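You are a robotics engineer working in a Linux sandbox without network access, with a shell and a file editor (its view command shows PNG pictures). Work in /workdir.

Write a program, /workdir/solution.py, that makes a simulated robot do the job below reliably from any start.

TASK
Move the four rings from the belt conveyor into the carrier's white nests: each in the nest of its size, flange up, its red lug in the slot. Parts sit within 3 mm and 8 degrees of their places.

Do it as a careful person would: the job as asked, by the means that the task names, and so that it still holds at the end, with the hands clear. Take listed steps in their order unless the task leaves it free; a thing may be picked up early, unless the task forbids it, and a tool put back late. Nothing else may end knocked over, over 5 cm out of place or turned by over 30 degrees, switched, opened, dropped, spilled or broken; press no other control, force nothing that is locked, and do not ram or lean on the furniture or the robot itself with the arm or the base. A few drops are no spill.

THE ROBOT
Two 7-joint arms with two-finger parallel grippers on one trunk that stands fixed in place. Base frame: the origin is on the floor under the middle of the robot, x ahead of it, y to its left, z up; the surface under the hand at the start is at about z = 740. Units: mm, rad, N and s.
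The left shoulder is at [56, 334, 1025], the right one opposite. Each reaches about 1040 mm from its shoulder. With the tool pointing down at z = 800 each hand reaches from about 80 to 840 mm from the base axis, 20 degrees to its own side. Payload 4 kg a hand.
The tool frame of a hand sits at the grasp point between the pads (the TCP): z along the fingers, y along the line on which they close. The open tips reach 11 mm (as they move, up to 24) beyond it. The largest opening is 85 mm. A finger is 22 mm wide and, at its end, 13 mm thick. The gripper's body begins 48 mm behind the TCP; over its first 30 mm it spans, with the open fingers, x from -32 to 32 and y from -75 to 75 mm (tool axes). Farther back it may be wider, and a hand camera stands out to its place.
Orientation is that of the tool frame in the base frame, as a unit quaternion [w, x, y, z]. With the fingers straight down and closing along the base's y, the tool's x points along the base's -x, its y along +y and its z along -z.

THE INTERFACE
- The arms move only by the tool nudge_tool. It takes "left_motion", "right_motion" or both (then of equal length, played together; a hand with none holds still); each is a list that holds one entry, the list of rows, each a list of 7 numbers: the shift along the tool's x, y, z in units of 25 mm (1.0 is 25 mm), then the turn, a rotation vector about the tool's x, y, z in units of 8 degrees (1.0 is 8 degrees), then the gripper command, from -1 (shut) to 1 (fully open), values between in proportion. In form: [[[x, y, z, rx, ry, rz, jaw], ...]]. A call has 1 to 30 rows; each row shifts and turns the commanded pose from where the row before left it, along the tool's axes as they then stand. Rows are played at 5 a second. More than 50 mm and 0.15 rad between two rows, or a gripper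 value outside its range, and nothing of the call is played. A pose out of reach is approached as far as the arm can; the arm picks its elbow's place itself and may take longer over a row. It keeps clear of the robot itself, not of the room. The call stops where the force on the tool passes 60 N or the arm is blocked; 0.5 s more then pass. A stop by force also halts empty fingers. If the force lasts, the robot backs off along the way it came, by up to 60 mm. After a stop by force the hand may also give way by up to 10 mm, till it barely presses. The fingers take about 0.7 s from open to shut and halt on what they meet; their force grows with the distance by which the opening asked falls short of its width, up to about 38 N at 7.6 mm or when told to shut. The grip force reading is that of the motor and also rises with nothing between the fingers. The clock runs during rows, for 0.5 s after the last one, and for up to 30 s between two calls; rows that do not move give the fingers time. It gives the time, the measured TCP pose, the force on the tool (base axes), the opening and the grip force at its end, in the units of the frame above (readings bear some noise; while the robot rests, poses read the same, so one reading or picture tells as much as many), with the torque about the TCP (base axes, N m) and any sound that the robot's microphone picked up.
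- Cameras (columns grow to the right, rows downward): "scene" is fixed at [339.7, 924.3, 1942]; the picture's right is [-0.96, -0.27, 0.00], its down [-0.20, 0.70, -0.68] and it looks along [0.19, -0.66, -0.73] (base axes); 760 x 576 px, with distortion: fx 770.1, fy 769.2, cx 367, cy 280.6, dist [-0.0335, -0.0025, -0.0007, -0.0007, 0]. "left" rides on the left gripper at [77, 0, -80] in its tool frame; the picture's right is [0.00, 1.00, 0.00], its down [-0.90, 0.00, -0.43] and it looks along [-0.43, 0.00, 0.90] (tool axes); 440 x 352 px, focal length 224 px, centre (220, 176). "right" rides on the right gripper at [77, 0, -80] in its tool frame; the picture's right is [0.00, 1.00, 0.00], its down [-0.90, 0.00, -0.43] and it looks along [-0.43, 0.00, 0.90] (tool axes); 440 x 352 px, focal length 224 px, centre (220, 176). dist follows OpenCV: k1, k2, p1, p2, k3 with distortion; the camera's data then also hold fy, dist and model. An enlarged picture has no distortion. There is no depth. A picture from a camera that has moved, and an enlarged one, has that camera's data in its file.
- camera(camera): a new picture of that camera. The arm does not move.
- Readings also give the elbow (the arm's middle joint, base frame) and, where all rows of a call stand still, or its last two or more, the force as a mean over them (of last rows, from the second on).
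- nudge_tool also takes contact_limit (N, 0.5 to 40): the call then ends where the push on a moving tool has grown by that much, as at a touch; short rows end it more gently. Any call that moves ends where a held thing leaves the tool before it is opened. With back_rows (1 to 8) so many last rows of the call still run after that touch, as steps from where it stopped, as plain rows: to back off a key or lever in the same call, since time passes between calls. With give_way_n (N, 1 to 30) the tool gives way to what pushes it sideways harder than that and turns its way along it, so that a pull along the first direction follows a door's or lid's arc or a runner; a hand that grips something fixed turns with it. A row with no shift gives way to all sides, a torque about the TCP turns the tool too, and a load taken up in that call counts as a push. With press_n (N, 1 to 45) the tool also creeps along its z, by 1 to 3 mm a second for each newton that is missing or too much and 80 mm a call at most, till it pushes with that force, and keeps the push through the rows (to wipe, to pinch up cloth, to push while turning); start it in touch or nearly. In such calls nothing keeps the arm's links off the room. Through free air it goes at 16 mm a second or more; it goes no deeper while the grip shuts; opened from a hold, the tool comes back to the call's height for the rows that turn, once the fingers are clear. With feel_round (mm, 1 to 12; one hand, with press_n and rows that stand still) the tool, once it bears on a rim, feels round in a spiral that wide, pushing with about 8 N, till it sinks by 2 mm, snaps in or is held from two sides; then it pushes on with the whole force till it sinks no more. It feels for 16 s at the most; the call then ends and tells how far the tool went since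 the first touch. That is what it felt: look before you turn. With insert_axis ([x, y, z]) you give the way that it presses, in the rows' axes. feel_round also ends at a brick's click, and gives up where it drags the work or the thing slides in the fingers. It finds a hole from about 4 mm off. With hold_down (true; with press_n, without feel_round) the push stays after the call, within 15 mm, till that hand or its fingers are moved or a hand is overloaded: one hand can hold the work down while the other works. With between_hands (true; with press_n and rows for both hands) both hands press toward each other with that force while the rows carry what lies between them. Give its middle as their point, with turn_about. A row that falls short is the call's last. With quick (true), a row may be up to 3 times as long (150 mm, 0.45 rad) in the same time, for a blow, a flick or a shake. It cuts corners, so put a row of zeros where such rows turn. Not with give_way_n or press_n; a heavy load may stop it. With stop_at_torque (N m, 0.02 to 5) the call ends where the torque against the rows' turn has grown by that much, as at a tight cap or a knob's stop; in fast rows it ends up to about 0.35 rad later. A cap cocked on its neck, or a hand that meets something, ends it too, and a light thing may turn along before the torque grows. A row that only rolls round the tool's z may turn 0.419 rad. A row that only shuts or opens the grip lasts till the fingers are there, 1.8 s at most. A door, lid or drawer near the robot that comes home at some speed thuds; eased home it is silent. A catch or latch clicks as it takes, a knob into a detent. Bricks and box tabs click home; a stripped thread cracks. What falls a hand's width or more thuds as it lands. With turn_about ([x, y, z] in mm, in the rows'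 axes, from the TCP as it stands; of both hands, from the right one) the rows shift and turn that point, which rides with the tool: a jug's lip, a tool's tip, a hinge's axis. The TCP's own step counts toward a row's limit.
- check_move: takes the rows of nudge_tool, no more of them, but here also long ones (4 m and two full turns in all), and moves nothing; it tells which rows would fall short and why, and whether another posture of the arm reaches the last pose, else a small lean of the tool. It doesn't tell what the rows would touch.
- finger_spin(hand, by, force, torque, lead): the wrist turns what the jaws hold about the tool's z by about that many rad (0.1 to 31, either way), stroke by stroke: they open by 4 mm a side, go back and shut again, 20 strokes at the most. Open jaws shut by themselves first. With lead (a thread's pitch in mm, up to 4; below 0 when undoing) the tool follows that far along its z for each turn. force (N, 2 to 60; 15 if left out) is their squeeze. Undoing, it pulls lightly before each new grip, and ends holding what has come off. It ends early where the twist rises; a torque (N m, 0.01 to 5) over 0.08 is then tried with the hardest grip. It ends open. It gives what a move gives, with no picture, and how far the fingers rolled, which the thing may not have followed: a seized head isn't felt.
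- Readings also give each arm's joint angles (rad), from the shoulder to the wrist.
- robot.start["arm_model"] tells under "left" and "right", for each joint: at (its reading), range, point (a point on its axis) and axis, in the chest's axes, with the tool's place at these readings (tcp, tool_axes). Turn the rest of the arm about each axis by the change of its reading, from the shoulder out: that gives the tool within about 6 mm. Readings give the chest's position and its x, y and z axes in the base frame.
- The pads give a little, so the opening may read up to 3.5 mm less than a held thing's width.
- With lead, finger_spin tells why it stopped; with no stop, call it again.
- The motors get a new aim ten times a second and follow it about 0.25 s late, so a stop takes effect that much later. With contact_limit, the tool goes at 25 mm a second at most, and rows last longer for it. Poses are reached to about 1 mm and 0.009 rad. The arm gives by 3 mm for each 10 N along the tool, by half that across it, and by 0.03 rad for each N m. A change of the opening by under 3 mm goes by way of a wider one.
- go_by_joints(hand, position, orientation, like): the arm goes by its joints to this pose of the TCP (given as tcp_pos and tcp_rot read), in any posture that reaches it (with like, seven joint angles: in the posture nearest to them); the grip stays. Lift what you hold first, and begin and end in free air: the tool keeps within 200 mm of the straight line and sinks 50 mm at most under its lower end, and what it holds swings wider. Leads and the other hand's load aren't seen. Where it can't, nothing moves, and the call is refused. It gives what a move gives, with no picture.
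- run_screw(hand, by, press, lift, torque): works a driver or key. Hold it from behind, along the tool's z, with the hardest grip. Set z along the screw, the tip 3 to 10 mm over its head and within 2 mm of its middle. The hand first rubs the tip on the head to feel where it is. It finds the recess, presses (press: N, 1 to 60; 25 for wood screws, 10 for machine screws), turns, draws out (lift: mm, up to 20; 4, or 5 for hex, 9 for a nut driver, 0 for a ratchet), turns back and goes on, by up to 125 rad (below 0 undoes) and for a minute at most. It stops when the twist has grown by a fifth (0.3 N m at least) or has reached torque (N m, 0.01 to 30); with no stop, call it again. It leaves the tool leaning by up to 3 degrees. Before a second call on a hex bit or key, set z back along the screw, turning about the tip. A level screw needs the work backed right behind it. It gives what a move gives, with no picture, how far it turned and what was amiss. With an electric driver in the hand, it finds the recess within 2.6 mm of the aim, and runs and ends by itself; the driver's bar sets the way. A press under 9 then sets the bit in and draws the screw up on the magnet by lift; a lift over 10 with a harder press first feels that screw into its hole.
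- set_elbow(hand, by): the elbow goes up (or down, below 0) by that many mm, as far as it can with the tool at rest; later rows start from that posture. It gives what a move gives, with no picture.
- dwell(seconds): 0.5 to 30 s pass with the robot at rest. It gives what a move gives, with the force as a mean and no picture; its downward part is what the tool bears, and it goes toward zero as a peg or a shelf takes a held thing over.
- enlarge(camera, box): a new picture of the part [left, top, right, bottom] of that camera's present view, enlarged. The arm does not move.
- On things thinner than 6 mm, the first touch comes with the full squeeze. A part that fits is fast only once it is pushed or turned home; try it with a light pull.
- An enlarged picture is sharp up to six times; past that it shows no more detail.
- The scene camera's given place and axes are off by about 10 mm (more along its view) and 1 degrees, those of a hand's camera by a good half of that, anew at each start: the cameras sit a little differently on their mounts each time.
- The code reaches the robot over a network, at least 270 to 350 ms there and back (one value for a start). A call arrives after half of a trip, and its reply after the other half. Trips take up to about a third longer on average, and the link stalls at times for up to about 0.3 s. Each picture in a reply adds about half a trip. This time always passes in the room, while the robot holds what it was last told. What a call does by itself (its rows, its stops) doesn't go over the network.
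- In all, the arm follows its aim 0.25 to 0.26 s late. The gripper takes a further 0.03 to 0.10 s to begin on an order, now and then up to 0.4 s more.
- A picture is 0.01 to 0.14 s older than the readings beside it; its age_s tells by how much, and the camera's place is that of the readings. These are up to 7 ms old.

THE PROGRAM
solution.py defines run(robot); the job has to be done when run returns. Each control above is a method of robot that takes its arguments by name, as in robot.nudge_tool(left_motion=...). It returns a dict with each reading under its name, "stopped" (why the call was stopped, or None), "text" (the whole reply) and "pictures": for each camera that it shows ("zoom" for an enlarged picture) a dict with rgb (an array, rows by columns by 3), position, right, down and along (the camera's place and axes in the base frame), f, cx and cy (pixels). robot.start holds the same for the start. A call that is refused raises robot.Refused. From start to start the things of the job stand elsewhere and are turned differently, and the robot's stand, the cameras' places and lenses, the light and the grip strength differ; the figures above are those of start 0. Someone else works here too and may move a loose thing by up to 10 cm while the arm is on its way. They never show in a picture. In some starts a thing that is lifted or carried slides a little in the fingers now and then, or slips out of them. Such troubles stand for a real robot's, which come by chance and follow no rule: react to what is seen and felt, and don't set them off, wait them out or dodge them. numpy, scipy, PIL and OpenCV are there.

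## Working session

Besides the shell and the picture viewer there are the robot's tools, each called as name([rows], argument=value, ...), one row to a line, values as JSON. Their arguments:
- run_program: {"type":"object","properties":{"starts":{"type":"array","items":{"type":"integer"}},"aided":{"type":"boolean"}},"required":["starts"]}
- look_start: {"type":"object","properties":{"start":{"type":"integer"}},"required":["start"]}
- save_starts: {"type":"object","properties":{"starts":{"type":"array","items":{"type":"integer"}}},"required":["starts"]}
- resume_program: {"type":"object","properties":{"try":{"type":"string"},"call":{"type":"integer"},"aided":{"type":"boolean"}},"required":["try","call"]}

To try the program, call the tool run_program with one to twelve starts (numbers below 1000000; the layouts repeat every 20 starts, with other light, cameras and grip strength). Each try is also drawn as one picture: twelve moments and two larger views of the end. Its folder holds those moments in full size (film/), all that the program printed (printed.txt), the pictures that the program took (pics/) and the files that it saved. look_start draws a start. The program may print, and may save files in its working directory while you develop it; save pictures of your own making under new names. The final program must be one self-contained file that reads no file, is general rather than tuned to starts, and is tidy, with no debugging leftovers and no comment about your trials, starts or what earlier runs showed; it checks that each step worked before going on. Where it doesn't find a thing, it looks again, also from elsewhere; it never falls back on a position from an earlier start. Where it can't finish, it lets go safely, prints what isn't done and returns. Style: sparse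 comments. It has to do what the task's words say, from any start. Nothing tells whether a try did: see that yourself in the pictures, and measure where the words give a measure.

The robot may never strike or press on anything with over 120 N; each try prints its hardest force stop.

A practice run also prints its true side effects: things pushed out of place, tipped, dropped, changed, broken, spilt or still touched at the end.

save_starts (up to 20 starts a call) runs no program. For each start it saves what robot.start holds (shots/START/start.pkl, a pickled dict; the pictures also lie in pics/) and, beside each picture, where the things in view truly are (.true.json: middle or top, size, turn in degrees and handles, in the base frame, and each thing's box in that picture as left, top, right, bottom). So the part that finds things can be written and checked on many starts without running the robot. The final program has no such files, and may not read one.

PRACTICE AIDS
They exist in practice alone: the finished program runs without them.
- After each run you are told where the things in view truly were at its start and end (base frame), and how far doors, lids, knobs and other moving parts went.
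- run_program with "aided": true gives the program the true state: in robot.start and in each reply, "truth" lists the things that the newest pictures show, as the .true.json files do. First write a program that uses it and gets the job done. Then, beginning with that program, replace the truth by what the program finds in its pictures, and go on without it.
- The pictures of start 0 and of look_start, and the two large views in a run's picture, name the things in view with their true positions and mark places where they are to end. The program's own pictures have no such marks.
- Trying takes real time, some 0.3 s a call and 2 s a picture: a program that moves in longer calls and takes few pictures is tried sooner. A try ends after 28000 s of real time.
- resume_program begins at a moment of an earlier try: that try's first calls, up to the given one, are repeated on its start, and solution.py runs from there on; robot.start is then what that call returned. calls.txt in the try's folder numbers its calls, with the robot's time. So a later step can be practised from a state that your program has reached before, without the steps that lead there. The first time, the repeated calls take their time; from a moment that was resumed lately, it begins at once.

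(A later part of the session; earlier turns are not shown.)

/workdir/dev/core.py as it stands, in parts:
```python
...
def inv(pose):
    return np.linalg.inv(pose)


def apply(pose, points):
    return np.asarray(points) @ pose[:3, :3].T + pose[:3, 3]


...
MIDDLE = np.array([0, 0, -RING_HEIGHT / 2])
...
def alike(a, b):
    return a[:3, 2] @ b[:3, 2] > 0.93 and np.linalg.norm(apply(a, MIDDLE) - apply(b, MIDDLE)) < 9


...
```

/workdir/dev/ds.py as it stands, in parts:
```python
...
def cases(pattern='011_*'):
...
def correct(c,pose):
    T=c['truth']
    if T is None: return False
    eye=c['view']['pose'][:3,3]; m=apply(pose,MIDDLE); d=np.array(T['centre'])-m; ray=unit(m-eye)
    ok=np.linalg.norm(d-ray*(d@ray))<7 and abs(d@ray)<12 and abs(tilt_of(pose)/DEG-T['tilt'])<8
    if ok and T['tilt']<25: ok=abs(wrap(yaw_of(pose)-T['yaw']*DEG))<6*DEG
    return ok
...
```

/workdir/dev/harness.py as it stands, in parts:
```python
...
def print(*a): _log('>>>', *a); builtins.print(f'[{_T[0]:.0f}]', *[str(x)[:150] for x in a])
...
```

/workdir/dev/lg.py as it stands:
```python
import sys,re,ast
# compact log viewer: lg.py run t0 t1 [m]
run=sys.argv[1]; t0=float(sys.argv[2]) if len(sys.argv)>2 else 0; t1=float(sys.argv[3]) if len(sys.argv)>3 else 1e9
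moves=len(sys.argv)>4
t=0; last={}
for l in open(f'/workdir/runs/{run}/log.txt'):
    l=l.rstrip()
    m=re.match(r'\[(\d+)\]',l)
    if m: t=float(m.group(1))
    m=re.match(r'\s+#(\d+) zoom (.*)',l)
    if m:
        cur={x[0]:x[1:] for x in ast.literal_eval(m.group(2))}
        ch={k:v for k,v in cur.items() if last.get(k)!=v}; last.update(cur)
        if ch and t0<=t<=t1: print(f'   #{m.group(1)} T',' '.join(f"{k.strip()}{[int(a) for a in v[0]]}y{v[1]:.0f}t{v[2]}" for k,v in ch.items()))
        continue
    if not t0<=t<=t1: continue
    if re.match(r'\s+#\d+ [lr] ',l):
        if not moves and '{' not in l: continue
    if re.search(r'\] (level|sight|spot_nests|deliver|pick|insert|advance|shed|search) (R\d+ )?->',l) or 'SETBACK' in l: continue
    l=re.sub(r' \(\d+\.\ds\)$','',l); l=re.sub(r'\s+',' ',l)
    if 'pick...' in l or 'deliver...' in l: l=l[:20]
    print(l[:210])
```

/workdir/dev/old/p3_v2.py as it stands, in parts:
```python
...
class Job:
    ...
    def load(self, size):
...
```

```bash
cd /workdir; grep -n "push" runs/015_*/log.txt | head -20; ls runs/015_start20; cat runs/015_start20/printed.txt | head -60
```

```text
runs/015_start21/log.txt:183:[176] push... ['1']
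runs/015_start21/log.txt:184:[176] push SETBACK the fingers can't get at it
calls.txt
film
film.png
log.txt
pics
printed.txt
rec.pkl
solution.py
[71] smallest ring: TEST DROP
[105] smallest ring: it isn't between the fingers
[244] small ring: TEST DROP
[480] small ring: it isn't to be seen
[514] large ring: TEST DROP
[596] largest ring: TEST DROP
[666] largest ring: it can't be made out between the fingers
[676] largest ring: it can't be made out between the fingers
[1040] small ring: it isn't to be seen
[1320] small ring: it isn't to be seen
[1346] Not in their nests: small.
```

```bash
cd /workdir/dev; cat ../runs/015_start26/printed.txt | head -70; python3 lg.py 015_start26 150 420 | head -150
```

```text
[74] smallest ring: it is no longer where it was
[109] smallest ring: TEST DROP
[180] small ring: TEST DROP
[262] large ring: TEST DROP
[323] large ring: it can't be made out between the fingers
[333] large ring: it can't be made out between the fingers
[382] large ring: it can't be made out between the fingers
[391] large ring: it can't be made out between the fingers
[437] large ring: it can't be made out between the fingers
[441] large ring: it slipped out of the fingers
[486] large ring: it can't be made out between the fingers
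[495] large ring: it can't be made out between the fingers
[546] largest ring: TEST DROP
[580] largest ring: it isn't between the fingers
[621] largest ring: it can't be made out between the fingers
[630] largest ring: it can't be made out between the fingers
[685] largest ring: it can't be made out between the fingers
[694] largest ring: it can't be made out between the fingers
[767] largest ring: it can't be made out between the fingers
[777] largest ring: it can't be made out between the fingers
[819] largest ring: it isn't between the fingers
[845] large ring: it slides in the fingers
[894] large ring: it can't be made out between the fingers
[905] large ring: it can't be made out between the fingers
[958] large ring: it can't be made out between the fingers
[968] large ring: it can't be made out between the fingers
[1043] large ring: it can't be made out between the fingers
[1053] large ring: it can't be made out between the fingers
[1117] large ring: it can't be made out between the fingers
[1126] large ring: it can't be made out between the fingers
[1191] largest ring: it isn't between the fingers
[1231] largest ring: it can't be made out between the fingers
[1242] largest ring: it can't be made out between the fingers
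[1356] largest ring: it isn't between the fingers
[1393] largest ring: it can't be made out between the fingers
[1399] largest ring: it slipped out of the fingers
[1435] largest ring: it isn't between the fingers
[1457] largest ring: it isn't between the fingers
[1539] largest ring: it can't be made out between the fingers
[1596] large ring: it slipped out of the fingers
[1724] All four rings are in their nests.
[150] locate R30 -> q0.88(455.3,100.6,785.1 yaw 0.1 tilt 0.2)c[455.2 100.5 768.1]
[154] locate R31 -> q0.95(455.3,100.5,785.6 yaw -0.0 tilt 0.3)c[455.2 100.6 768.6]
[154] confirm -> True
[154] advance... ['1']
[154] plan -> left cost 0.0 w44.0 o60 hold(0.0,0.0,2.7 yaw 0.0 tilt 180.0) tool(609.4,258.9,836.7 yaw 22.9 tilt 180.0)
[163] locate R32 -> q0.87(608.7,259.1,834.6 yaw 22.9 tilt 0.3)c[608.6 259.1 817.6]
[163] confirm -> True
[163] plan -> left cost 0.0 w44.0 o60 hold(0.0,0.0,2.7 yaw 0.0 tilt 180.0) tool(608.4,259.0,836.7 yaw 23.0 tilt 180.0)
[163] way -> ((), (454.9,-99.7,788.7 yaw 90.4 tilt 180.0), [30 items])
[163] pick... ['1', 
[169] locate R33 -> q0.87(608.7,259.6,834.3 yaw 22.9 tilt 0.7)c[608.5 259.5 817.3]
   #89 T small lu[611, 259, 833]y24t0
[173] locate R34 -> q0.87(609.5,258.5,850.1 yaw 23.4 tilt 0.6)c[609.3 258.4 833.1]
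[173] way -> ((), (454.6,-100.1,788.7 yaw 90.2 tilt 179.2), [29 items])
>>> small ring: TEST DROP
[180] advance... ['1']
[180] search... ['1']
   #96 T small lu[570, 150, 820]y47t0
[183] spot_rings R35 -> {1:q0.76(568.7,148.5,836.8 yaw 46.7 tilt 0.5)c[568.6 148.6 819.8]}
[183] locate R36 -> q0.88(622.5,33.9,834.0 yaw -57.6 tilt 0.0)c[622.5 33.9 817. ]
[183] confirm -> True
[183] locate R37 -> q0.92(453.9,100.8,784.9 yaw -1.0 tilt 1.1)c[453.7 100.6 767.9]
[183] confirm -> True
[183] locate R38 -> q0.95(568.4,148.4,836.6 yaw 46.6 tilt 0.4)c[568.4 148.5 819.6]
[183] hunt R39 -> q0.95(568.4,148.4,836.6 yaw 46.6 tilt 0.4)c[568.4 148.5 819.6]
[183] advance... ['1']
[183] plan -> left cost 0.0 w44.0 o60 hold(0.0,0.0,2.7 yaw 0.0 tilt 180.0) tool(568.5,148.4,839.4 yaw 46.6 tilt 179.6)
[193] locate R40 -> q0.94(568.4,148.3,836.8 yaw 46.0 tilt 0.5)c[568.3 148.2 819.8]
[193] confirm -> True
[193] plan -> left cost 0.0 w44.0 o60 hold(0.0,0.0,2.7 yaw 0.0 tilt 180.0) tool(568.4,148.3,839.5 yaw 46.0 tilt 179.5)
[193] way -> ((), (454.9,-99.7,788.7 yaw 90.4 tilt 180.0), [28 items])
[193] pick... ['1', 
[198] locate R41 -> q0.86(569.0,148.5,837.1 yaw 45.4 tilt 0.7)c[568.9 148.4 820.1]
   #109 T small lu[570, 149, 836]y47t0
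[202] locate R42 -> q0.77(569.2,148.3,853.4 yaw 46.7 tilt 0.7)c[569.2 148. 836.4]
[202] deliver... ['1
[202] way -> ((), (454.7,-100.2,788.5 yaw 89.6 tilt 179.6), [27 items])
[213] insert... ['1']
   #112 T small lu[456, -98, 797]y95t0
[213] locate R43 -> q0.80(455.5,-99.6,814.7 yaw 94.2 tilt 0.4)c[455.4 -99.7 797.7]
   #114 T small lu[455, -98, 785]y91t0
[218] locate R44 -> q0.84(454.7,-100.0,803.3 yaw 90.0 tilt 0.1)c[454.7 -99.9 786.3]
   #116 T small lu[455, -99, 769]y91t0
[222] locate R45 -> q0.75(455.1,-99.8,786.3 yaw 91.0 tilt 0.2)c[455.1 -99.8 769.3]
[229] locate R46 -> q0.91(455.0,-100.5,786.8 yaw 90.1 tilt 0.6)c[ 455. -100.7 769.8]
[229] confirm -> True
[229] advance... ['2']
[229] plan -> right cost 11.2 w50.0 o66 hold(-0.0,0.0,14.8 yaw 15.0 tilt 180.0) tool(614.2,-294.7,848.8 yaw 150.3 tilt 180.0)
[240] locate R47 -> q0.92(614.9,-296.3,834.2 yaw 135.6 tilt 0.2)c[ 615. -296.3 817.2]
[240] confirm -> True
[240] plan -> right cost 11.2 w50.0 o66 hold(-0.0,0.0,14.8 yaw 15.0 tilt 180.0) tool(615.0,-296.4,848.8 yaw 150.6 tilt 180.0)
[240] way -> ((), (454.3,200.2,800.8 yaw -74.8 tilt 180.0), [49 items])
[240] pick... ['2', 
[244] locate R48 -> q0.92(614.8,-296.5,833.6 yaw 135.7 tilt 0.1)c[ 614.8 -296.5 816.6]
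   #130 T large lu[613, -295, 832]y136t0
[248] locate R49 -> q0.93(614.4,-296.7,849.3 yaw 135.7 tilt 0.2)c[ 614.4 -296.8 832.3]
[248] way -> ((), (453.9,200.4,801.0 yaw -75.2 tilt 179.7), [48 items])
>>> large ring: TEST DROP
[262] advance... ['2']
[262] search... ['2']
   #139 T smallest[457, 100, 769]y-1t0 large lu[445, 43, 776]y58t161
[270] locate R50 -> q0.88(453.6,101.5,785.2 yaw -1.5 tilt 1.7)c[453.4 101. 768.2]
[270] confirm -> True
[270] locate R51 -> q0.55(442.4,37.1,757.9 yaw 58.5 tilt 161.2)c[441.2 42.5 773.9]
[270] locate R52 -> q0.36(515.8,218.6,786.2 yaw 109.5 tilt 97.2)c[498.9 218.6 788.3]
[270] locate R53 -> q0.29(525.8,323.9,785.2 yaw -20.5 tilt 95.4)c[542.6 322.5 786.8]
[270] locate R54 -> q0.30(348.1,90.5,766.4 yaw 138.2 tilt 122.6)c[333.8 90. 775.5]
[270] locate R55 -> q0.31(353.6,91.0,773.7 yaw 138.2 tilt 122.9)c[339.4 90.4 782.9]
[270] hunt R56 -> q0.55(442.4,37.1,757.9 yaw 58.5 tilt 161.2)c[441.2 42.5 773.9]
[288] locate R57 -> q0.73(444.9,37.1,758.1 yaw 57.3 tilt 161.6)c[443.6 42.3 774.3]
[288] confirm -> True
[288] advance... ['2']
[288] plan -> left cost 4.1 w44.0 o60 hold(-2.0,2.0,-35.8 yaw 135.0 tilt 36.0) tool(442.7,45.5,793.0 yaw -77.5 tilt 162.3)
[296] locate R58 -> q0.77(444.6,37.2,760.5 yaw 117.0 tilt 160.9)c[443.2 42.6 776.6]
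[296] confirm -> True
[296] plan -> left cost 2.8 w44.0 o60 hold(-2.7,-0.7,-35.8 yaw -165.0 tilt 36.0) tool(442.3,45.9,795.3 yaw -77.8 tilt 163.0)
[296] way -> ((1.47, 1.75), (621.8,166.1,836.2 yaw -100.0 tilt 136.0), [20 items])
[296] pick... ['2', 
[305] locate R59 -> q0.66(444.7,37.0,760.4 yaw 107.7 tilt 160.7)c[443.3 42.4 776.5]
   #157 T large lu[444, 44, 791]y58t161
[312] locate R60 -> q0.46(444.1,36.5,776.3 yaw 62.5 tilt 160.5)c[442.8 42. 792.3]
   #159 T large lu[444, 43, 806]y58t161
[317] locate R61 -> q0.51(444.1,36.7,791.6 yaw 62.2 tilt 160.3)c[442.8 42.3 807.6]
>>> large ring: it can't be made out between the fingers
   #161 T large lu[445, 43, 822]y58t161
[323] locate R62 -> q0.45(444.4,36.5,806.6 yaw 110.0 tilt 160.3)c[443.2 42.1 822.6]
   #163 T large lu[445, 43, 837]y58t161
[327] locate R63 -> q0.46(444.8,36.8,821.9 yaw 54.2 tilt 160.3)c[443.6 42.4 837.9]
>>> large ring: it can't be made out between the fingers
[333] shed... ['2']
 #166 l 28r [442.7, 44.9, 795.6] F [-0.3, 0.1, 0.4] w 44.0 q [0.8 0.8 0. 1.5 0.2 1.1 0.5] 5 {'stopped': "stopped in row 21 (left hand): the force on the tool changed by as much as was asked; the commanded pose 
[343] advance... ['2']
[343] search... ['2']
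   #171 T large lu[443, 43, 776]y58t161
[347] locate R64 -> q0.84(454.7,101.3,784.4 yaw -0.1 tilt 2.4)c[454. 101. 767.4]
[347] confirm -> True
[347] locate R65 -> q0.81(442.3,37.6,758.4 yaw 57.9 tilt 161.5)c[440.8 42.8 774.5]
[347] hunt R66 -> q0.81(442.3,37.6,758.4 yaw 57.9 tilt 161.5)c[440.8 42.8 774.5]
[347] advance... ['2']
[347] plan -> left cost 4.1 w44.0 o60 hold(-2.0,2.0,-35.8 yaw 135.0 tilt 36.0) tool(439.8,46.0,793.3 yaw -76.9 tilt 162.5)
[358] locate R67 -> q0.72(442.8,37.4,760.3 yaw 56.9 tilt 161.1)c[441.3 42.7 776.3]
[358] confirm -> True
[358] plan -> left cost 4.1 w44.0 o60 hold(-2.0,2.0,-35.8 yaw 135.0 tilt 36.0) tool(440.2,46.0,795.1 yaw -77.7 tilt 162.8)
[358] way -> ((1.47, 1.75), (620.8,166.3,833.6 yaw -100.0 tilt 136.0), [19 items])
[358] pick... ['2', 
[366] locate R68 -> q0.64(443.5,37.1,759.9 yaw 66.9 tilt 161.1)c[441.9 42.4 776. ]
   #182 T large lu[443, 44, 791]y58t161
[373] locate R69 -> q0.51(443.1,37.0,775.8 yaw 40.8 tilt 160.8)c[441.5 42.3 791.9]
   #184 T large lu[443, 43, 806]y58t161
[377] locate R70 -> q0.52(443.5,37.2,791.0 yaw 141.1 tilt 160.8)c[441.8 42.5 807. ]
>>> large ring: it can't be made out between the fingers
   #186 T large lu[443, 43, 822]y58t161
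[382] locate R71 -> q0.49(443.5,37.5,807.0 yaw 47.6 tilt 160.8)c[441.8 42.8 823.1]
   #188 T large lu[443, 44, 837]y58t161
[387] locate R72 -> q0.52(443.0,37.9,821.4 yaw 57.3 tilt 160.9)c[441.3 43.2 837.5]
>>> large ring: it can't be made out between the fingers
[391] shed... ['2']
 #191 l 29r [441.1, 47.8, 796.1] F [-0.6, -1.2, -0.1] w 43.6 q [0.8 0.8 0. 1.5 0.2 1.1 0.5] 5 {'stopped': "stopped in row 22 (left hand): the force on the tool changed by as much as was asked; the commanded pos
[401] advance... ['2']
[401] search... ['2']
   #196 T large lu[442, 44, 775]y63t162
[405] locate R73 -> q0.87(454.3,101.7,783.4 yaw 0.3 tilt 2.0)c[453.7 101.8 766.4]
[405] confirm -> True
[405] locate R74 -> q0.87(441.2,38.8,757.4 yaw 62.4 tilt 162.0)c[439.7 43.8 773.6]
[405] hunt R75 -> q0.87(441.2,38.8,757.4 yaw 62.4 tilt 162.0)c[439.7 43.8 773.6]
[405] advance... ['2']
[405] plan -> left cost 4.1 w44.0 o60 hold(-2.0,2.0,-35.8 yaw 135.0 tilt 36.0) tool(438.8,46.9,792.4 yaw -72.7 tilt 162.0)
[414] locate R76 -> q0.79(442.4,38.3,759.1 yaw 92.1 tilt 162.0)c[440.9 43.3 775.2]
[414] confirm -> True
[414] plan -> left cost 2.8 w44.0 o60 hold(-2.7,0.7,-35.8 yaw 165.0 tilt 36.0) tool(440.0,46.4,794.0 yaw -73.0 tilt 162.0)
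[414] way -> ((1.47, 1.75), (621.3,166.2,836.2 yaw -100.0 tilt 136.0), [20 items])
[414] pick... ['2', 
```

```bash
cd /workdir/dev; python3 rv.py 015_start26 58 59 60 61 62 63 68 69 70
```

```text
(no output)
```

View /tmp/rv.png

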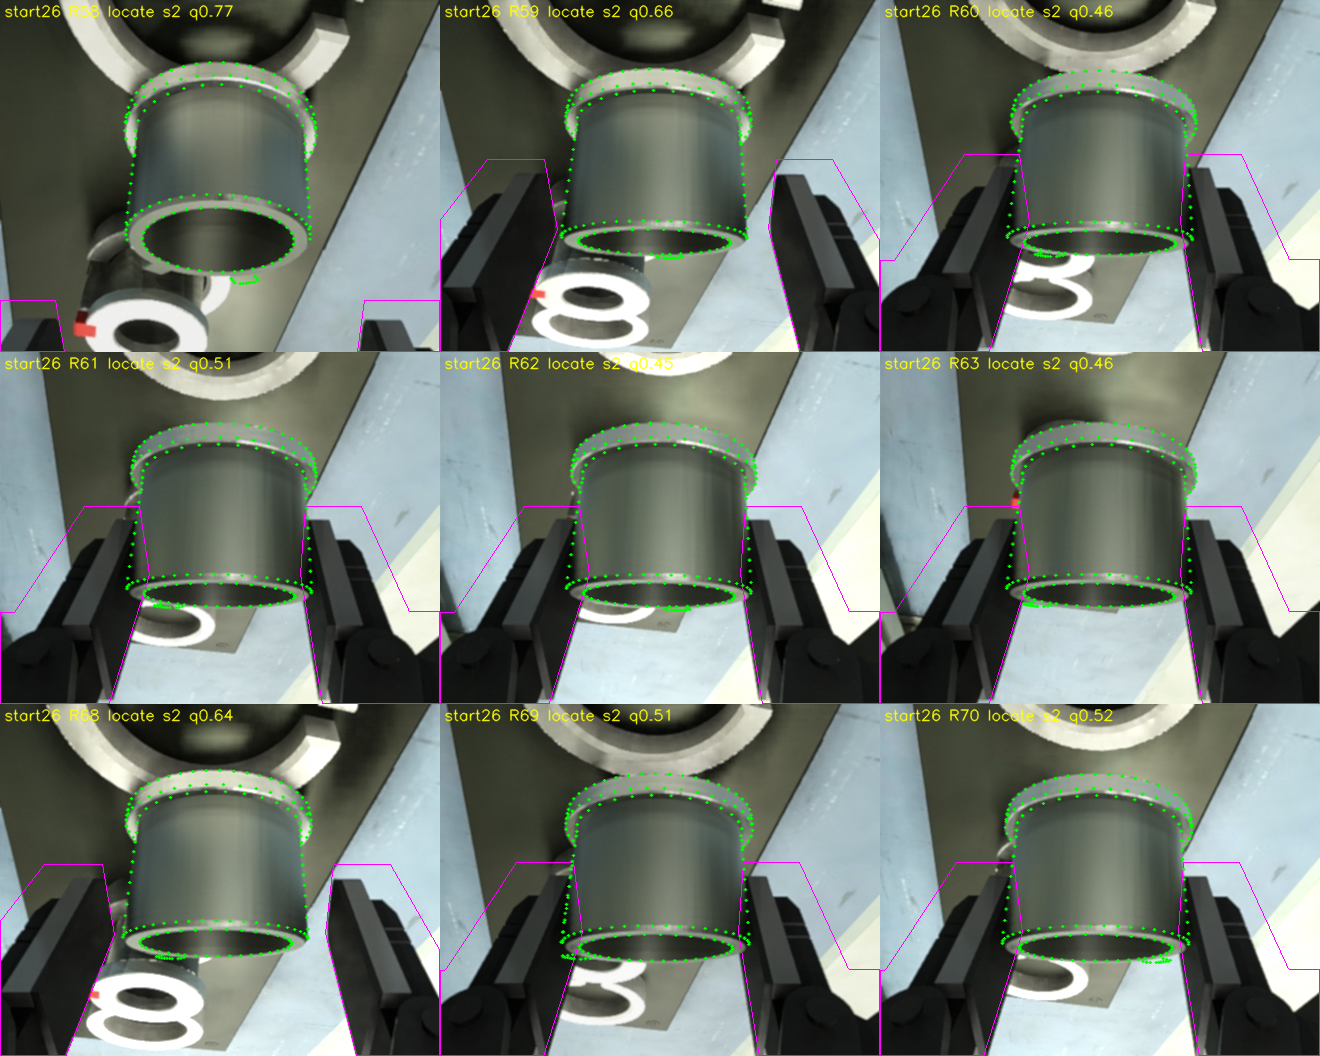

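```bash
cd /workdir/dev; for r in 015_start2* 015_start3*; do :; done; for d in ../runs/015_* ../runs/013_*; do r=$(basename $d); grep -B3 "pick SETBACK it isn't between" $d/log.txt | grep "locate" | sed "s/^/$r /" | cut -c1-150; done
```

```text
015_start20 [105] locate R27 -> q0.45(602.7,-93.3,762.7 yaw 43.2 tilt 89.2)c[585.7 -93.3 762.5] (1.8s)
015_start26 [580] locate R100 -> q0.51(543.8,22.7,768.7 yaw -76.2 tilt 83.6)c[527.   20.9 766.8] (2.6s)
015_start26 [819] locate R137 -> q0.50(545.1,25.3,769.0 yaw -43.7 tilt 83.4)c[528.3  23.9 767. ] (2.1s)
015_start26 [1191] locate R202 -> q0.39(546.7,24.7,770.4 yaw 20.0 tilt 83.5)c[529.8  23.5 768.4] (2.4s)
015_start26 [1356] locate R234 -> q0.44(544.4,25.8,766.1 yaw 93.2 tilt 88.9)c[527.4  24.5 765.8] (2.4s)
015_start26 [1435] locate R245 -> q0.55(542.1,39.2,762.8 yaw -129.9 tilt 128.1)c[528.8  40.1 773.3] (2.1s)
015_start26 [1457] locate R247 -> q0.47(537.7,41.4,760.1 yaw -134.4 tilt 129.4)c[524.5  41.9 770.9] (1.9s)
013_start15 [566] locate R112 -> q0.46(496.4,-37.2,765.9 yaw 80.1 tilt 83.5)c[479.7 -39.9 764. ] (2.1s)
013_start15 [589] locate R114 -> q0.51(495.9,-37.8,768.3 yaw -60.2 tilt 83.4)c[479.2 -40.6 766.3] (2.6s)
```

```bash
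cd /workdir/dev; python3 rv.py 015_start20 26 27 015_start26 99 100 137 202 234 245 247 013_start15 111 112 114
```

```text
(no output)
```

View /tmp/rv.png

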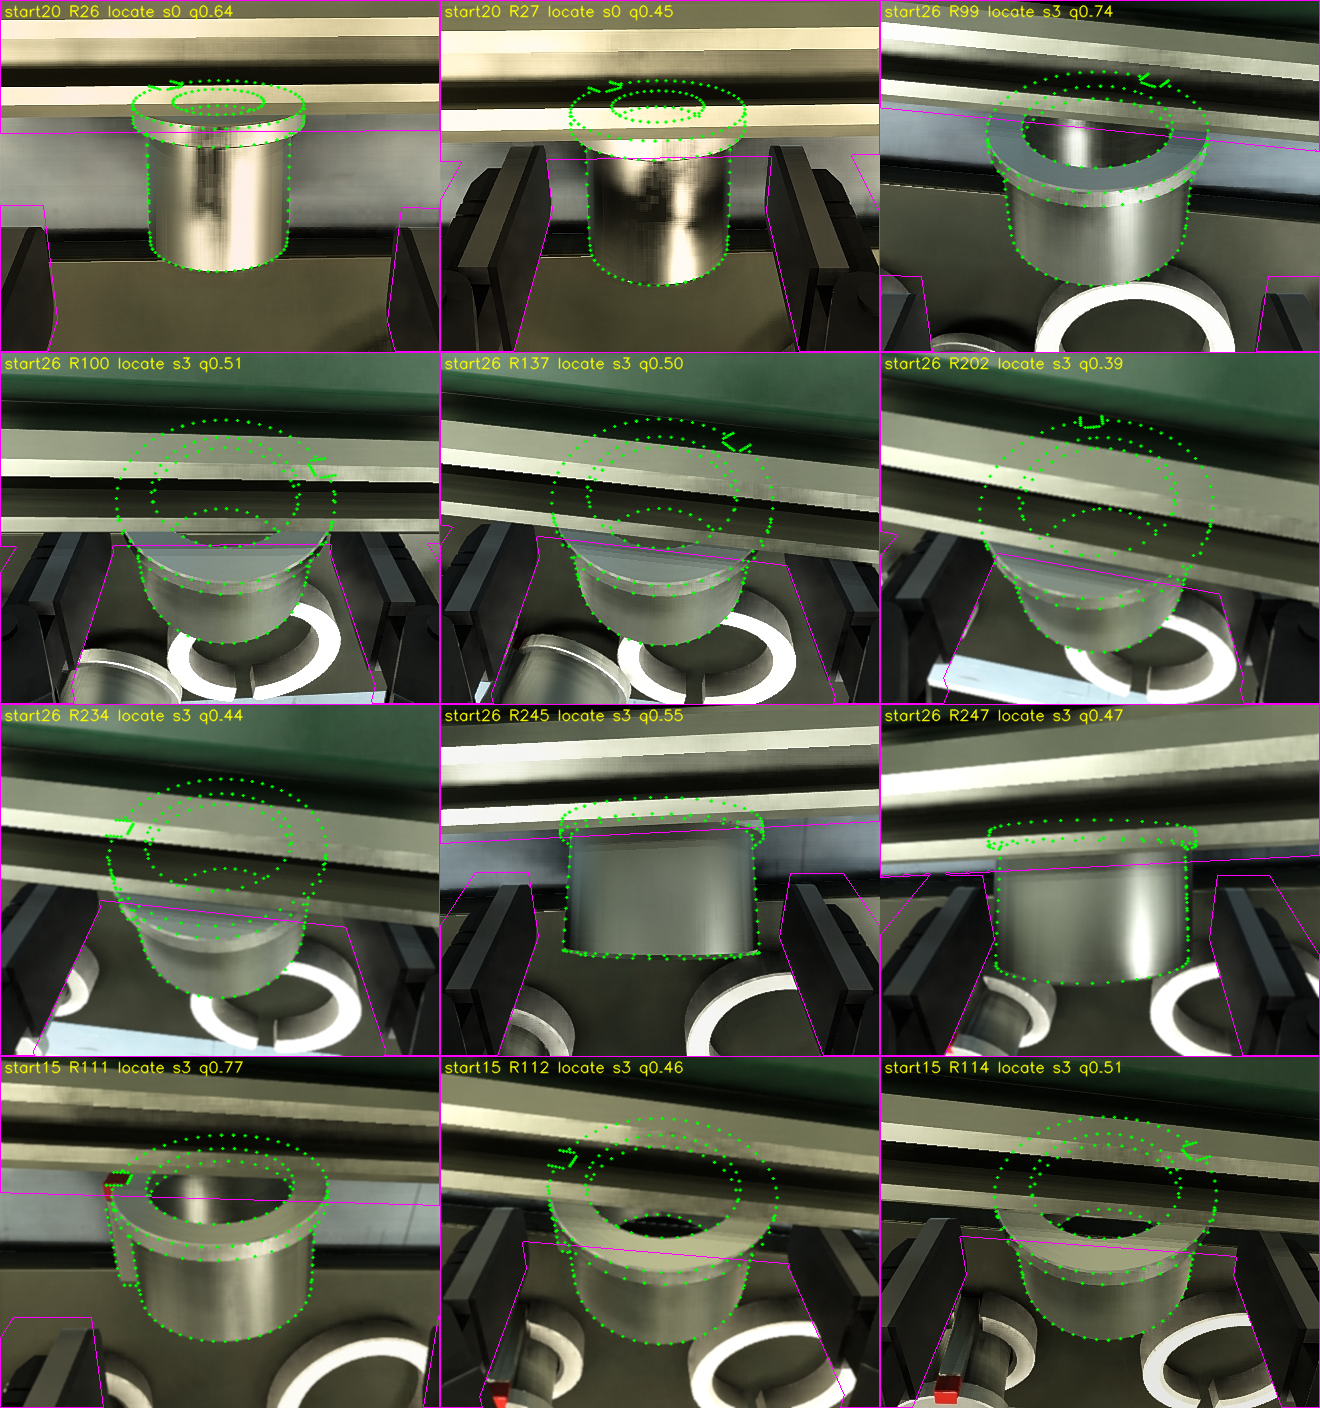

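```bash
cd /workdir/dev; cat ds.py; cat t_loc2.py | head -40
```

```text
import glob,os
from rv import *
def cases(pattern='011_*'):
    out=[]
    for d in sorted(glob.glob('/workdir/runs/'+pattern)):
        run=os.path.basename(d)
        if not os.path.exists(d+'/rec.pkl'): continue
        for i,(name,t,args,r,truth) in enumerate(rec(run)):
            if name!='locate' or truth is None: continue
            v=args[0]; size=args[1]; middle=np.array(args[2]); guess=args[4] if len(args)>4 else None
            tr=[x for x in truth if x['name'].split()[0]==NAMES[size]]
            eye=v['pose'][:3,3]; ray=unit(middle-eye); kind='neg'; T=None
            if tr:
                T=tr[0]; d_=np.array(T['centre'])-eye; lat=np.linalg.norm(d_-ray*(d_@ray)); dep=(d_@ray)/np.linalg.norm(middle-eye)
                if lat<22 and 0.8<dep<1.25: kind='pos'
                elif lat<45: kind='edge'
            out.append(dict(run=run,i=i,view=v,size=size,middle=middle,guess=guess,truth=T,kind=kind,old=r))
    return out
def correct(c,pose):
    T=c['truth']
    if T is None: return False
    eye=c['view']['pose'][:3,3]; m=apply(pose,MIDDLE); d=np.array(T['centre'])-m; ray=unit(m-eye)
    ok=np.linalg.norm(d-ray*(d@ray))<7 and abs(d@ray)<12 and abs(tilt_of(pose)/DEG-T['tilt'])<8
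    if ok and T['tilt']<25: ok=abs(wrap(yaw_of(pose)-T['yaw']*DEG))<6*DEG
    return ok
if __name__=='__main__':
    cs=cases()
    import collections
    print(collections.Counter((c['kind'], c['truth'] is not None and c['kind']=='pos' and c['truth']['tilt']>10, c['guess'] is None) for c in cs))
    print([ (c['run'][4:],c['i'],c['truth']['tilt']) for c in cs if c['kind']=='pos' and (c['old'] is None or not correct(c,c['old'][1]))])
import os; os.environ['OMP_NUM_THREADS']='1'; os.environ['OPENBLAS_NUM_THREADS']='1'
from ds import *
import multiprocessing as mp, time
from t_cand import pick
def one(a):
    c,g=a
    f=locate(mkview(c['view']),c['size'],c['middle'],lambda p:True,c['guess'] if g else None)
    return f.pose,f.quality
if __name__=='__main__':
    L=pick(); L=[c for c in L if c['kind']=='pos' and c['truth']['tilt']>10]+[c for c in L if c['kind']=='pos' and c['truth']['tilt']<=10][::3]+[c for c in L if c['kind']=='neg'][:50]
    t=time.time()
    with mp.Pool(2) as p: R=p.map(one,[(c,len(sys.argv)>1) for c in L],4)
    pickle.dump(list(zip(L,R)),open('/tmp/loc2.pkl','wb'))
    print(len(L),time.time()-t)
    pos=[(q,k) for k,(c,(p,q)) in enumerate(zip(L,R)) if c['kind']=='pos' and correct(c,p)]
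    wrong=[(q,k) for k,(c,(p,q)) in enumerate(zip(L,R)) if c['kind']=='pos' and not correct(c,p)]
    neg=[(q,k) for k,(c,(p,q)) in enumerate(zip(L,R)) if c['kind']=='neg']
    print('pos',len(pos),np.percentile([q for q,k in pos],[0,2,5,20,50]).round(2),'wrong',np.round(sorted(q for q,k in wrong),2),'neg',np.round(sorted(q for q,k in neg)[-12:],2))
    ims=[]
    for q,k in sorted(neg)[::-1][:3]+sorted(wrong)[::-1][:8]+sorted(pos)[:4]:
        c=L[k]; ims.append(draw(mkview(c['view']),[(RINGS[c['size']],R[k][0],(0,255,0))],f"{c['run'][4:]} {c['i']} {c['kind']} s{c['size']} {q:.2f} {correct(c,R[k][0])}",(320,256)))
    sheet(ims,'/tmp/rv.png',5)
```

```bash
cd /workdir/dev; cat > t_low.py <<'E'
from ds import *
cs=cases('01[235]_*')
rows=[]
for c in cs:
    if c['guess'] is None or c['old'] is None: continue
    pose,q=c['old'][1],c['old'][2]
    tool=c['view']['tool']; m=apply(inv(tool)@pose,MIDDLE)
    held=abs(m[1])<11 and np.linalg.norm(m)<45
    if q<0.62 and alike(pose,np.array(c['guess'])):
        rows.append((round(q,2),c['run'][2:],c['i'],'held' if held else 'rest',c['kind'],correct(c,pose)))
for r in sorted(rows): print(r)
E
python3 t_low.py | awk '{print}' | column -c 200 | head -90
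```

```text
bash: column: command not found
```

```bash
cd /workdir/dev; python3 t_low.py | tr -d "'(),"| sed 's/np.float64//; s/np.True_/T/; s/np.False_/F/' | paste - - - 
```

```text
-0.18 2_start9 49 rest neg F	0.0 2_start8 26 rest neg F	0.0 3_start15 33 rest neg F
0.0 3_start17 61 rest edge F	0.05 5_start27 65 rest edge F	0.17 3_start15 40 rest pos T
0.29 2_start9 24 rest pos F	0.29 5_start26 80 held edge F	0.31 5_start26 129 held pos T
0.32 5_start26 131 held pos T	0.35 5_start26 238 held pos T	0.37 5_start26 130 held pos T
0.38 5_start26 128 held pos T	0.38 5_start26 207 held pos T	0.38 5_start26 239 held pos T
0.39 5_start26 106 held pos T	0.39 5_start26 202 held pos T	0.4 5_start26 88 held pos T
0.4 5_start26 103 held pos T	0.4 5_start26 206 held pos T	0.41 5_start26 86 held pos T
0.41 5_start26 87 held pos T	0.41 5_start26 208 held pos T	0.42 5_start26 176 held pos T
0.42 5_start26 237 held pos T	0.43 5_start26 104 held pos T	0.43 5_start26 147 held pos T
0.43 5_start26 148 held pos T	0.44 5_start26 234 held pos T	0.44 5_start26 253 held pos T
0.45 5_start20 27 held pos T	0.45 5_start22 295 rest neg F	0.45 5_start26 62 held pos T
0.45 5_start26 157 held pos T	0.45 5_start26 159 held pos T	0.46 3_start15 112 held pos T
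0.46 5_start26 60 held pos T	0.46 5_start26 63 held pos T	0.46 5_start26 89 held pos T
0.46 5_start26 116 held pos T	0.46 5_start26 149 held pos T	0.46 5_start26 186 held pos T
0.46 5_start26 191 held pos T	0.46 5_start26 205 held pos T	0.47 5_start20 98 rest neg F
0.47 5_start20 149 held pos T	0.47 5_start26 114 held pos T	0.47 5_start26 190 held pos T
0.47 5_start26 247 held pos T	0.48 5_start26 105 held pos T	0.48 5_start26 113 held pos T
0.48 5_start26 158 held pos T	0.48 5_start26 160 held pos T	0.49 5_start26 71 held pos T
0.49 5_start26 178 held pos T	0.49 5_start26 179 held pos T	0.49 5_start29 102 held pos T
0.49 5_start29 104 rest pos F	0.5 5_start20 30 held pos T	0.5 5_start20 303 rest neg F
0.5 5_start26 115 held pos T	0.5 5_start26 137 held pos T	0.5 5_start26 150 held pos T
0.5 5_start26 189 held pos T	0.51 3_start15 114 held pos T	0.51 5_start20 150 held pos T
0.51 5_start26 61 held pos T	0.51 5_start26 69 held pos T	0.51 5_start26 100 held pos T
0.51 5_start26 177 held pos T	0.51 5_start31 22 rest neg F	0.52 5_start26 70 held pos T
0.52 5_start26 72 held pos T	0.53 5_start26 79 held pos T	0.53 5_start26 223 rest pos F
0.53 5_start26 254 held pos T	0.54 5_start20 147 held pos T	0.54 5_start20 148 held pos T
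0.54 5_start26 78 held pos T	0.54 5_start26 188 held pos T	0.55 3_start15 117 held pos T
0.55 5_start25 38 rest pos F	0.55 5_start26 187 held pos T	0.55 5_start26 245 held pos T
0.55 5_start26 277 held pos T	0.56 3_start15 79 held pos T	0.56 5_start20 31 held pos T
0.56 5_start20 146 held pos T	0.56 5_start22 103 rest neg F	0.56 5_start26 252 held pos T
0.56 5_start29 101 held pos T	0.57 3_start17 110 held pos T	0.57 5_start26 255 held pos T
0.57 5_start27 19 rest pos T	0.58 5_start20 33 rest pos T	0.58 5_start20 145 held pos T
0.58 5_start26 125 rest pos T	0.59 5_start26 257 rest pos T	0.6 2_start9 31 held pos T
0.6 2_start9 51 rest pos F	0.6 3_start15 32 rest pos T	0.6 3_start15 78 held pos T
0.6 3_start15 118 held pos F	0.6 5_start22 74 rest neg F	0.6 5_start26 204 held pos T
0.6 5_start26 246 rest pos T	0.61 5_start26 200 rest pos T	0.61 5_start31 62 held pos T
0.62 5_start22 89 rest neg F	0.62 5_start22 286 rest neg F	0.62 5_start25 96 held pos T
0.62 5_start26 152 rest pos T		
```

```bash
cd /workdir/dev; python3 lg.py 015_start20 215 250 m | cut -c1-190; echo; python3 lg.py 015_start21 120 230 | cut -c1-190
```

```text
[218] locate R41 -> q0.95(687.8,224.3,832.8 yaw 118.8 tilt 0.2)c[687.8 224.3 815.8]
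[218] confirm -> True
[218] plan -> left cost 0.3 w44.0 o60 hold(1.0,0.0,2.6 yaw 0.0 tilt 168.0) tool(686.8,226.0,836.6 yaw 118.8 tilt 168.0)
[218] way -> ((), (505.6,-249.1,788.6 yaw 90.5 tilt 168.0), [47 items])
[218] pick... ['1', 
 #107 l 2r [686.2, 227.0, 862.2] F [0.4, -0.1, -0.1] w 61.0 q [ 0.4 0.9 0.7 1.2 -0.8 1.2 -1.7]
 #108 l 7r [686.3, 226.2, 835.9] F [0.5, 0.6, -0.8] w 61.0 q [ 0.4 0.9 0.7 1.2 -0.8 1.1 -1.7] 6
[223] locate R42 -> q0.82(688.1,224.7,832.8 yaw 118.9 tilt 0.2)c[688.1 224.6 815.8]
 #110 l 1r [686.9, 226.4, 837.3] F [1.0, -0.8, 0.0] w 61.0 q [ 0.4 0.9 0.7 1.2 -0.8 1.1 -1.7] 6
 #111 l 2r [687.0, 226.9, 837.8] F [-0.1, -0.4, 3.2] w 43.4 q [ 0.4 1. 0.7 1.2 -0.8 1.1 -1.7]
 #112 l 3r [687.5, 225.7, 852.5] F [-0.3, -0.1, -0.9] w 43.4 q [ 0.4 0.9 0.7 1.2 -0.8 1.2 -1.7]
   #113 T small lu[687, 227, 832]y119t0
[231] locate R43 -> q0.83(687.2,225.5,848.8 yaw 118.9 tilt 0.4)c[687.3 225.4 831.8]
[231] way -> ((), (506.1,-250.0,790.7 yaw 90.3 tilt 168.5), [46 items])
 #115 l 24r [504.3, 63.6, 819.0] F [-0.8, -1.7, -0.7] w 43.4 q [ 0.8 0.7 0.6 1.7 -0.8 0.8 -1.6]
 #116 l 13r [507.4, -130.5, 824.2] F [-0.3, -0.8, 0.8] w 55.5 q [ 1. 0.9 0.6 1.2 -0.8 1. -1.9]
 #117 l 2r [507.5, -130.5, 822.5] F [-0.5, 0.7, 0.5] w 55.5 q [ 1. 0.9 0.6 1.2 -0.8 1. -1.9] {'heard': 'thud'}
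 #118 l 3r [506.4, -130.9, 863.9] F [0.1, -0.3, 0.0] w 55.5 q [ 1. 0.9 0.6 1.2 -0.7 1.1 -2. ]
>>> small ring: TEST DROP
[244] advance... ['1']
[244] search... ['1']
 #119 l 20r [397.7, 585.4, 983.8] F [-0.2, 0.5, 0.9] w 55.5 q [-0.2 0.4 0.6 1.7 -0.2 1.2 0.8]
 #120 r 13r [544.3, -125.6, 937.6] F [0.1, 0.2, 0.4] w 84.9 q [ 0.5 0.4 0.1 1.8 0.2 0.7 -0.6]
   #122 T small lu[427, 128, 20]y66t84

[122] locate R27 -> q0.91(405.3,149.8,784.5 yaw -0.6 tilt 1.0)c[405. 149.9 767.5]
[126] locate R28 -> q0.97(406.2,148.7,786.1 yaw -0.4 tilt 0.5)c[406.1 148.8 769.1]
[126] confirm -> True
[126] advance... ['1']
[126] plan -> left cost 0.0 w44.0 o60 hold(0.0,0.0,2.7 yaw 0.0 tilt 180.0) tool(556.1,428.6,836.7 yaw 40.8 tilt 180.0)
[135] locate R29 -> q0.88(554.9,428.5,831.6 yaw 41.1 tilt 0.3)c[554.9 428.4 814.6]
[135] confirm -> True
[135] plan -> left cost 0.0 w44.0 o60 hold(0.0,0.0,2.7 yaw 0.0 tilt 180.0) tool(554.9,428.5,834.3 yaw 41.1 tilt 179.7)
[135] way -> ((), (405.1,-49.6,788.7 yaw 90.1 tilt 180.0), [37 items])
[135] pick... ['1', 
[141] locate R30 -> q0.85(554.1,427.9,832.3 yaw 41.1 tilt 0.8)c[554. 427.7 815.3]
   #81 T small lu[557, 428, 832]y41t0
[145] locate R31 -> q0.86(554.6,428.2,847.5 yaw 41.0 tilt 0.4)c[554.5 428.2 830.5]
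[145] way -> ((), (406.1,-48.6,787.5 yaw 90.3 tilt 179.7), [36 items])
>>> small ring: TEST DROP
[154] advance... ['1']
[154] search... ['1']
   #88 T small lu[485, 131, 762]y-88t84
[157] spot_rings R32 -> {}
[157] locate R33 -> q0.92(570.6,193.1,831.4 yaw -90.2 tilt 0.3)c[570.6 193. 814.4]
[157] confirm -> True
[157] locate R34 -> q0.90(406.1,149.4,782.1 yaw -0.1 tilt 1.1)c[405.7 149.4 765.1]
[157] confirm -> True
[157] locate R35 -> q0.43(512.0,382.6,767.3 yaw -10.1 tilt 83.2)c[495.1 382.6 765.3]
[157] locate R36 -> q0.72(500.9,139.8,759.5 yaw -138.9 tilt 83.6)c[486.3 131.3 757.6]
[157] locate R37 -> q0.48(512.1,382.6,767.5 yaw -10.3 tilt 83.3)c[495.2 382.6 765.5]
[157] locate R38 -> q0.39(429.1,283.6,766.1 yaw -29.8 tilt 91.7)c[446.1 283.5 766.6]
[157] locate R39 -> q0.12(260.5,173.5,785.8 yaw 142.3 tilt 49.4)c[273.4 173.6 774.7]
[157] hunt R40 -> q0.72(500.9,139.8,759.5 yaw -138.9 tilt 83.6)c[486.3 131.3 757.6]
[176] locate R41 -> q0.69(500.4,139.5,755.2 yaw -139.0 tilt 88.1)c[485.7 131.1 754.6]
[176] confirm -> True
[176] advance... ['1']
[176] plan -> None
[176] push... ['1']
>>> small ring: the fingers can't get at it
[176] advance... ['1']
[176] search... ['1']
[183] spot_rings R42 -> {}
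[183] locate R43 -> q0.90(573.5,34.2,832.6 yaw -75.5 tilt 0.6)c[573.6 34. 815.6]
[183] confirm -> True
[183] locate R44 -> q0.87(570.5,193.4,831.9 yaw -90.4 tilt 0.2)c[570.5 193.4 814.9]
[183] confirm -> True
[183] locate R45 -> q0.90(405.6,150.1,782.5 yaw -0.0 tilt 0.5)c[405.6 150.2 765.5]
[183] confirm -> True
[183] locate R46 -> q0.36(485.3,119.5,774.4 yaw 55.9 tilt 35.1)c[481.1 128.3 760.5]
[183] locate R47 -> q0.65(499.9,139.8,758.4 yaw -139.3 tilt 84.4)c[485.3 131.3 756.8]
[183] locate R48 -> q0.41(467.2,266.0,784.7 yaw -161.0 tilt 96.5)c[450.3 265.8 786.7]
[183] locate R49 -> q0.11(267.4,115.0,760.3 yaw -170.1 tilt 86.1)c[266.2 131.9 759.2]
[183] locate R50 -> q0.24(303.9,99.6,769.4 yaw 143.6 tilt 121.2)c[289.3 98.7 778.3]
[183] hunt R51 -> q0.65(499.9,139.8,758.4 yaw -139.3 tilt 84.4)c[485.3 131.3 756.8]
[204] locate R52 -> q0.63(499.1,140.6,758.8 yaw -141.1 tilt 85.2)c[484.4 132.2 757.3]
[204] confirm -> True
[204] advance... ['1']
[204] plan -> left cost 14.4 w38.0 o46 hold(18.4,-0.0,-33.9 yaw -180.0 tilt 84.0) tool(469.9,120.5,774.1 yaw -150.2 tilt 166.0)
[215] locate R53 -> q0.71(500.2,139.9,760.1 yaw -139.3 tilt 84.4)c[485.5 131.5 758.4]
[215] confirm -> True
[215] plan -> left cost 12.4 w38.0 o54 hold(17.6,-0.0,-37.7 yaw -180.0 tilt 72.0) tool(467.8,117.6,773.6 yaw -151.5 tilt 154.0)
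[215] way -> ((1.47, 1.75), (581.5,93.7,836.0 yaw -60.0 tilt 156.0), [22 items])
[215] pick... ['1', 
[225] locate R54 -> q0.76(501.2,139.1,760.4 yaw -139.0 tilt 84.3)c[486.5 130.7 758.7]
   #122 T small lu[485, 130, 777]y-88t84
```

```bash
cd /workdir; ls shots | head -30 | tr '\n' ' '; python3 - <<'E'
import json,glob
f=sorted(glob.glob('/workdir/shots/0/pics/*true.json'))
print(f)
for g in f:
    if 'scene' in g:
        d=json.load(open(g))
        for t in (d if isinstance(d,list) else d.get('things',d)): print(t)
E
grep -h "no longer where" runs/01[1235]_*/printed.txt | wc -l
```

```text
0 1 10 11 12 13 14 15 16 17 18 19 2 3 4 5 6 7 8 9 ['/workdir/shots/0/pics/000_left.true.json', '/workdir/shots/0/pics/000_right.true.json', '/workdir/shots/0/pics/000_scene.true.json']
{'name': 'smallest lugged ring', 'centre': [657.0, -218.0, 817.0], 'size': [41.0, 38.0, 34.0], 'yaw': 7.0, 'tilt': 0, 'foot_top_z': [800.0, 834.0], 'box': [364, 222, 384, 245]}
{'name': 'small lugged ring', 'centre': [687.0, 227.0, 817.0], 'size': [47.0, 44.0, 34.0], 'yaw': 119.0, 'tilt': 0, 'foot_top_z': [800.0, 834.0], 'box': [274, 386, 300, 419]}
{'name': 'large lugged ring', 'centre': [677.0, 130.0, 817.0], 'size': [53.0, 50.0, 34.0], 'yaw': -101.0, 'tilt': 0, 'foot_top_z': [800.0, 834.0], 'box': [297, 344, 325, 376]}
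{'name': 'largest lugged ring', 'centre': [669.0, -19.0, 817.0], 'size': [59.0, 56.0, 34.0], 'yaw': 110.0, 'tilt': 0, 'foot_top_z': [800.0, 834.0], 'box': [325, 285, 354, 319]}
{'name': 'nest carrier', 'centre': [505.0, -100.0, 751.0], 'size': [420.0, 110.0, 23.0], 'yaw': -90.0, 'tilt': 0, 'foot_top_z': [740.0, 763.0], 'box': [377, 237, 476, 403]}
50
```

```bash
cd /workdir; cat runs/01[1235]_*/printed.txt | sed 's/^\[[0-9]*\] //; s/^[a-z]* ring: //' | sort | uniq -c | sort -rn | head -40; for r in runs/012_*; do echo $r; cat $r/printed.txt; done
```

```text
     86 no grip reaches it
     72 TEST DROP
     50 it is no longer where it was
     27 it can't be made out between the fingers
     21 All four rings are in their nests.
     20 it slipped out of the fingers
     15 the right hand doesn't get there
     15 it isn't where it was put down
     11 it isn't between the fingers
      9 the fingers met something on their way down
      8 it isn't to be seen
      6 there is no place to take it to with this grip
      5 the left hand doesn't get there
      3 it slides in the fingers
      2 it keeps moving
      2 Not in their nests: smallest.
      1 the fingers can't get at it
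      1 Not in their nests: small.
runs/012_start11
[116] small ring: it slipped out of the fingers
[288] All four rings are in their nests.
runs/012_start2
[249] All four rings are in their nests.
runs/012_start5
[242] All four rings are in their nests.
runs/012_start6
[245] All four rings are in their nests.
runs/012_start8
[118] small ring: it slipped out of the fingers
[262] largest ring: it slipped out of the fingers
[368] All four rings are in their nests.
runs/012_start9
[107] small ring: it slipped out of the fingers
[173] small ring: it isn't where it was put down
[214] small ring: it slipped out of the fingers
[282] small ring: it slipped out of the fingers
[320] small ring: it slipped out of the fingers
[474] All four rings are in their nests.
```

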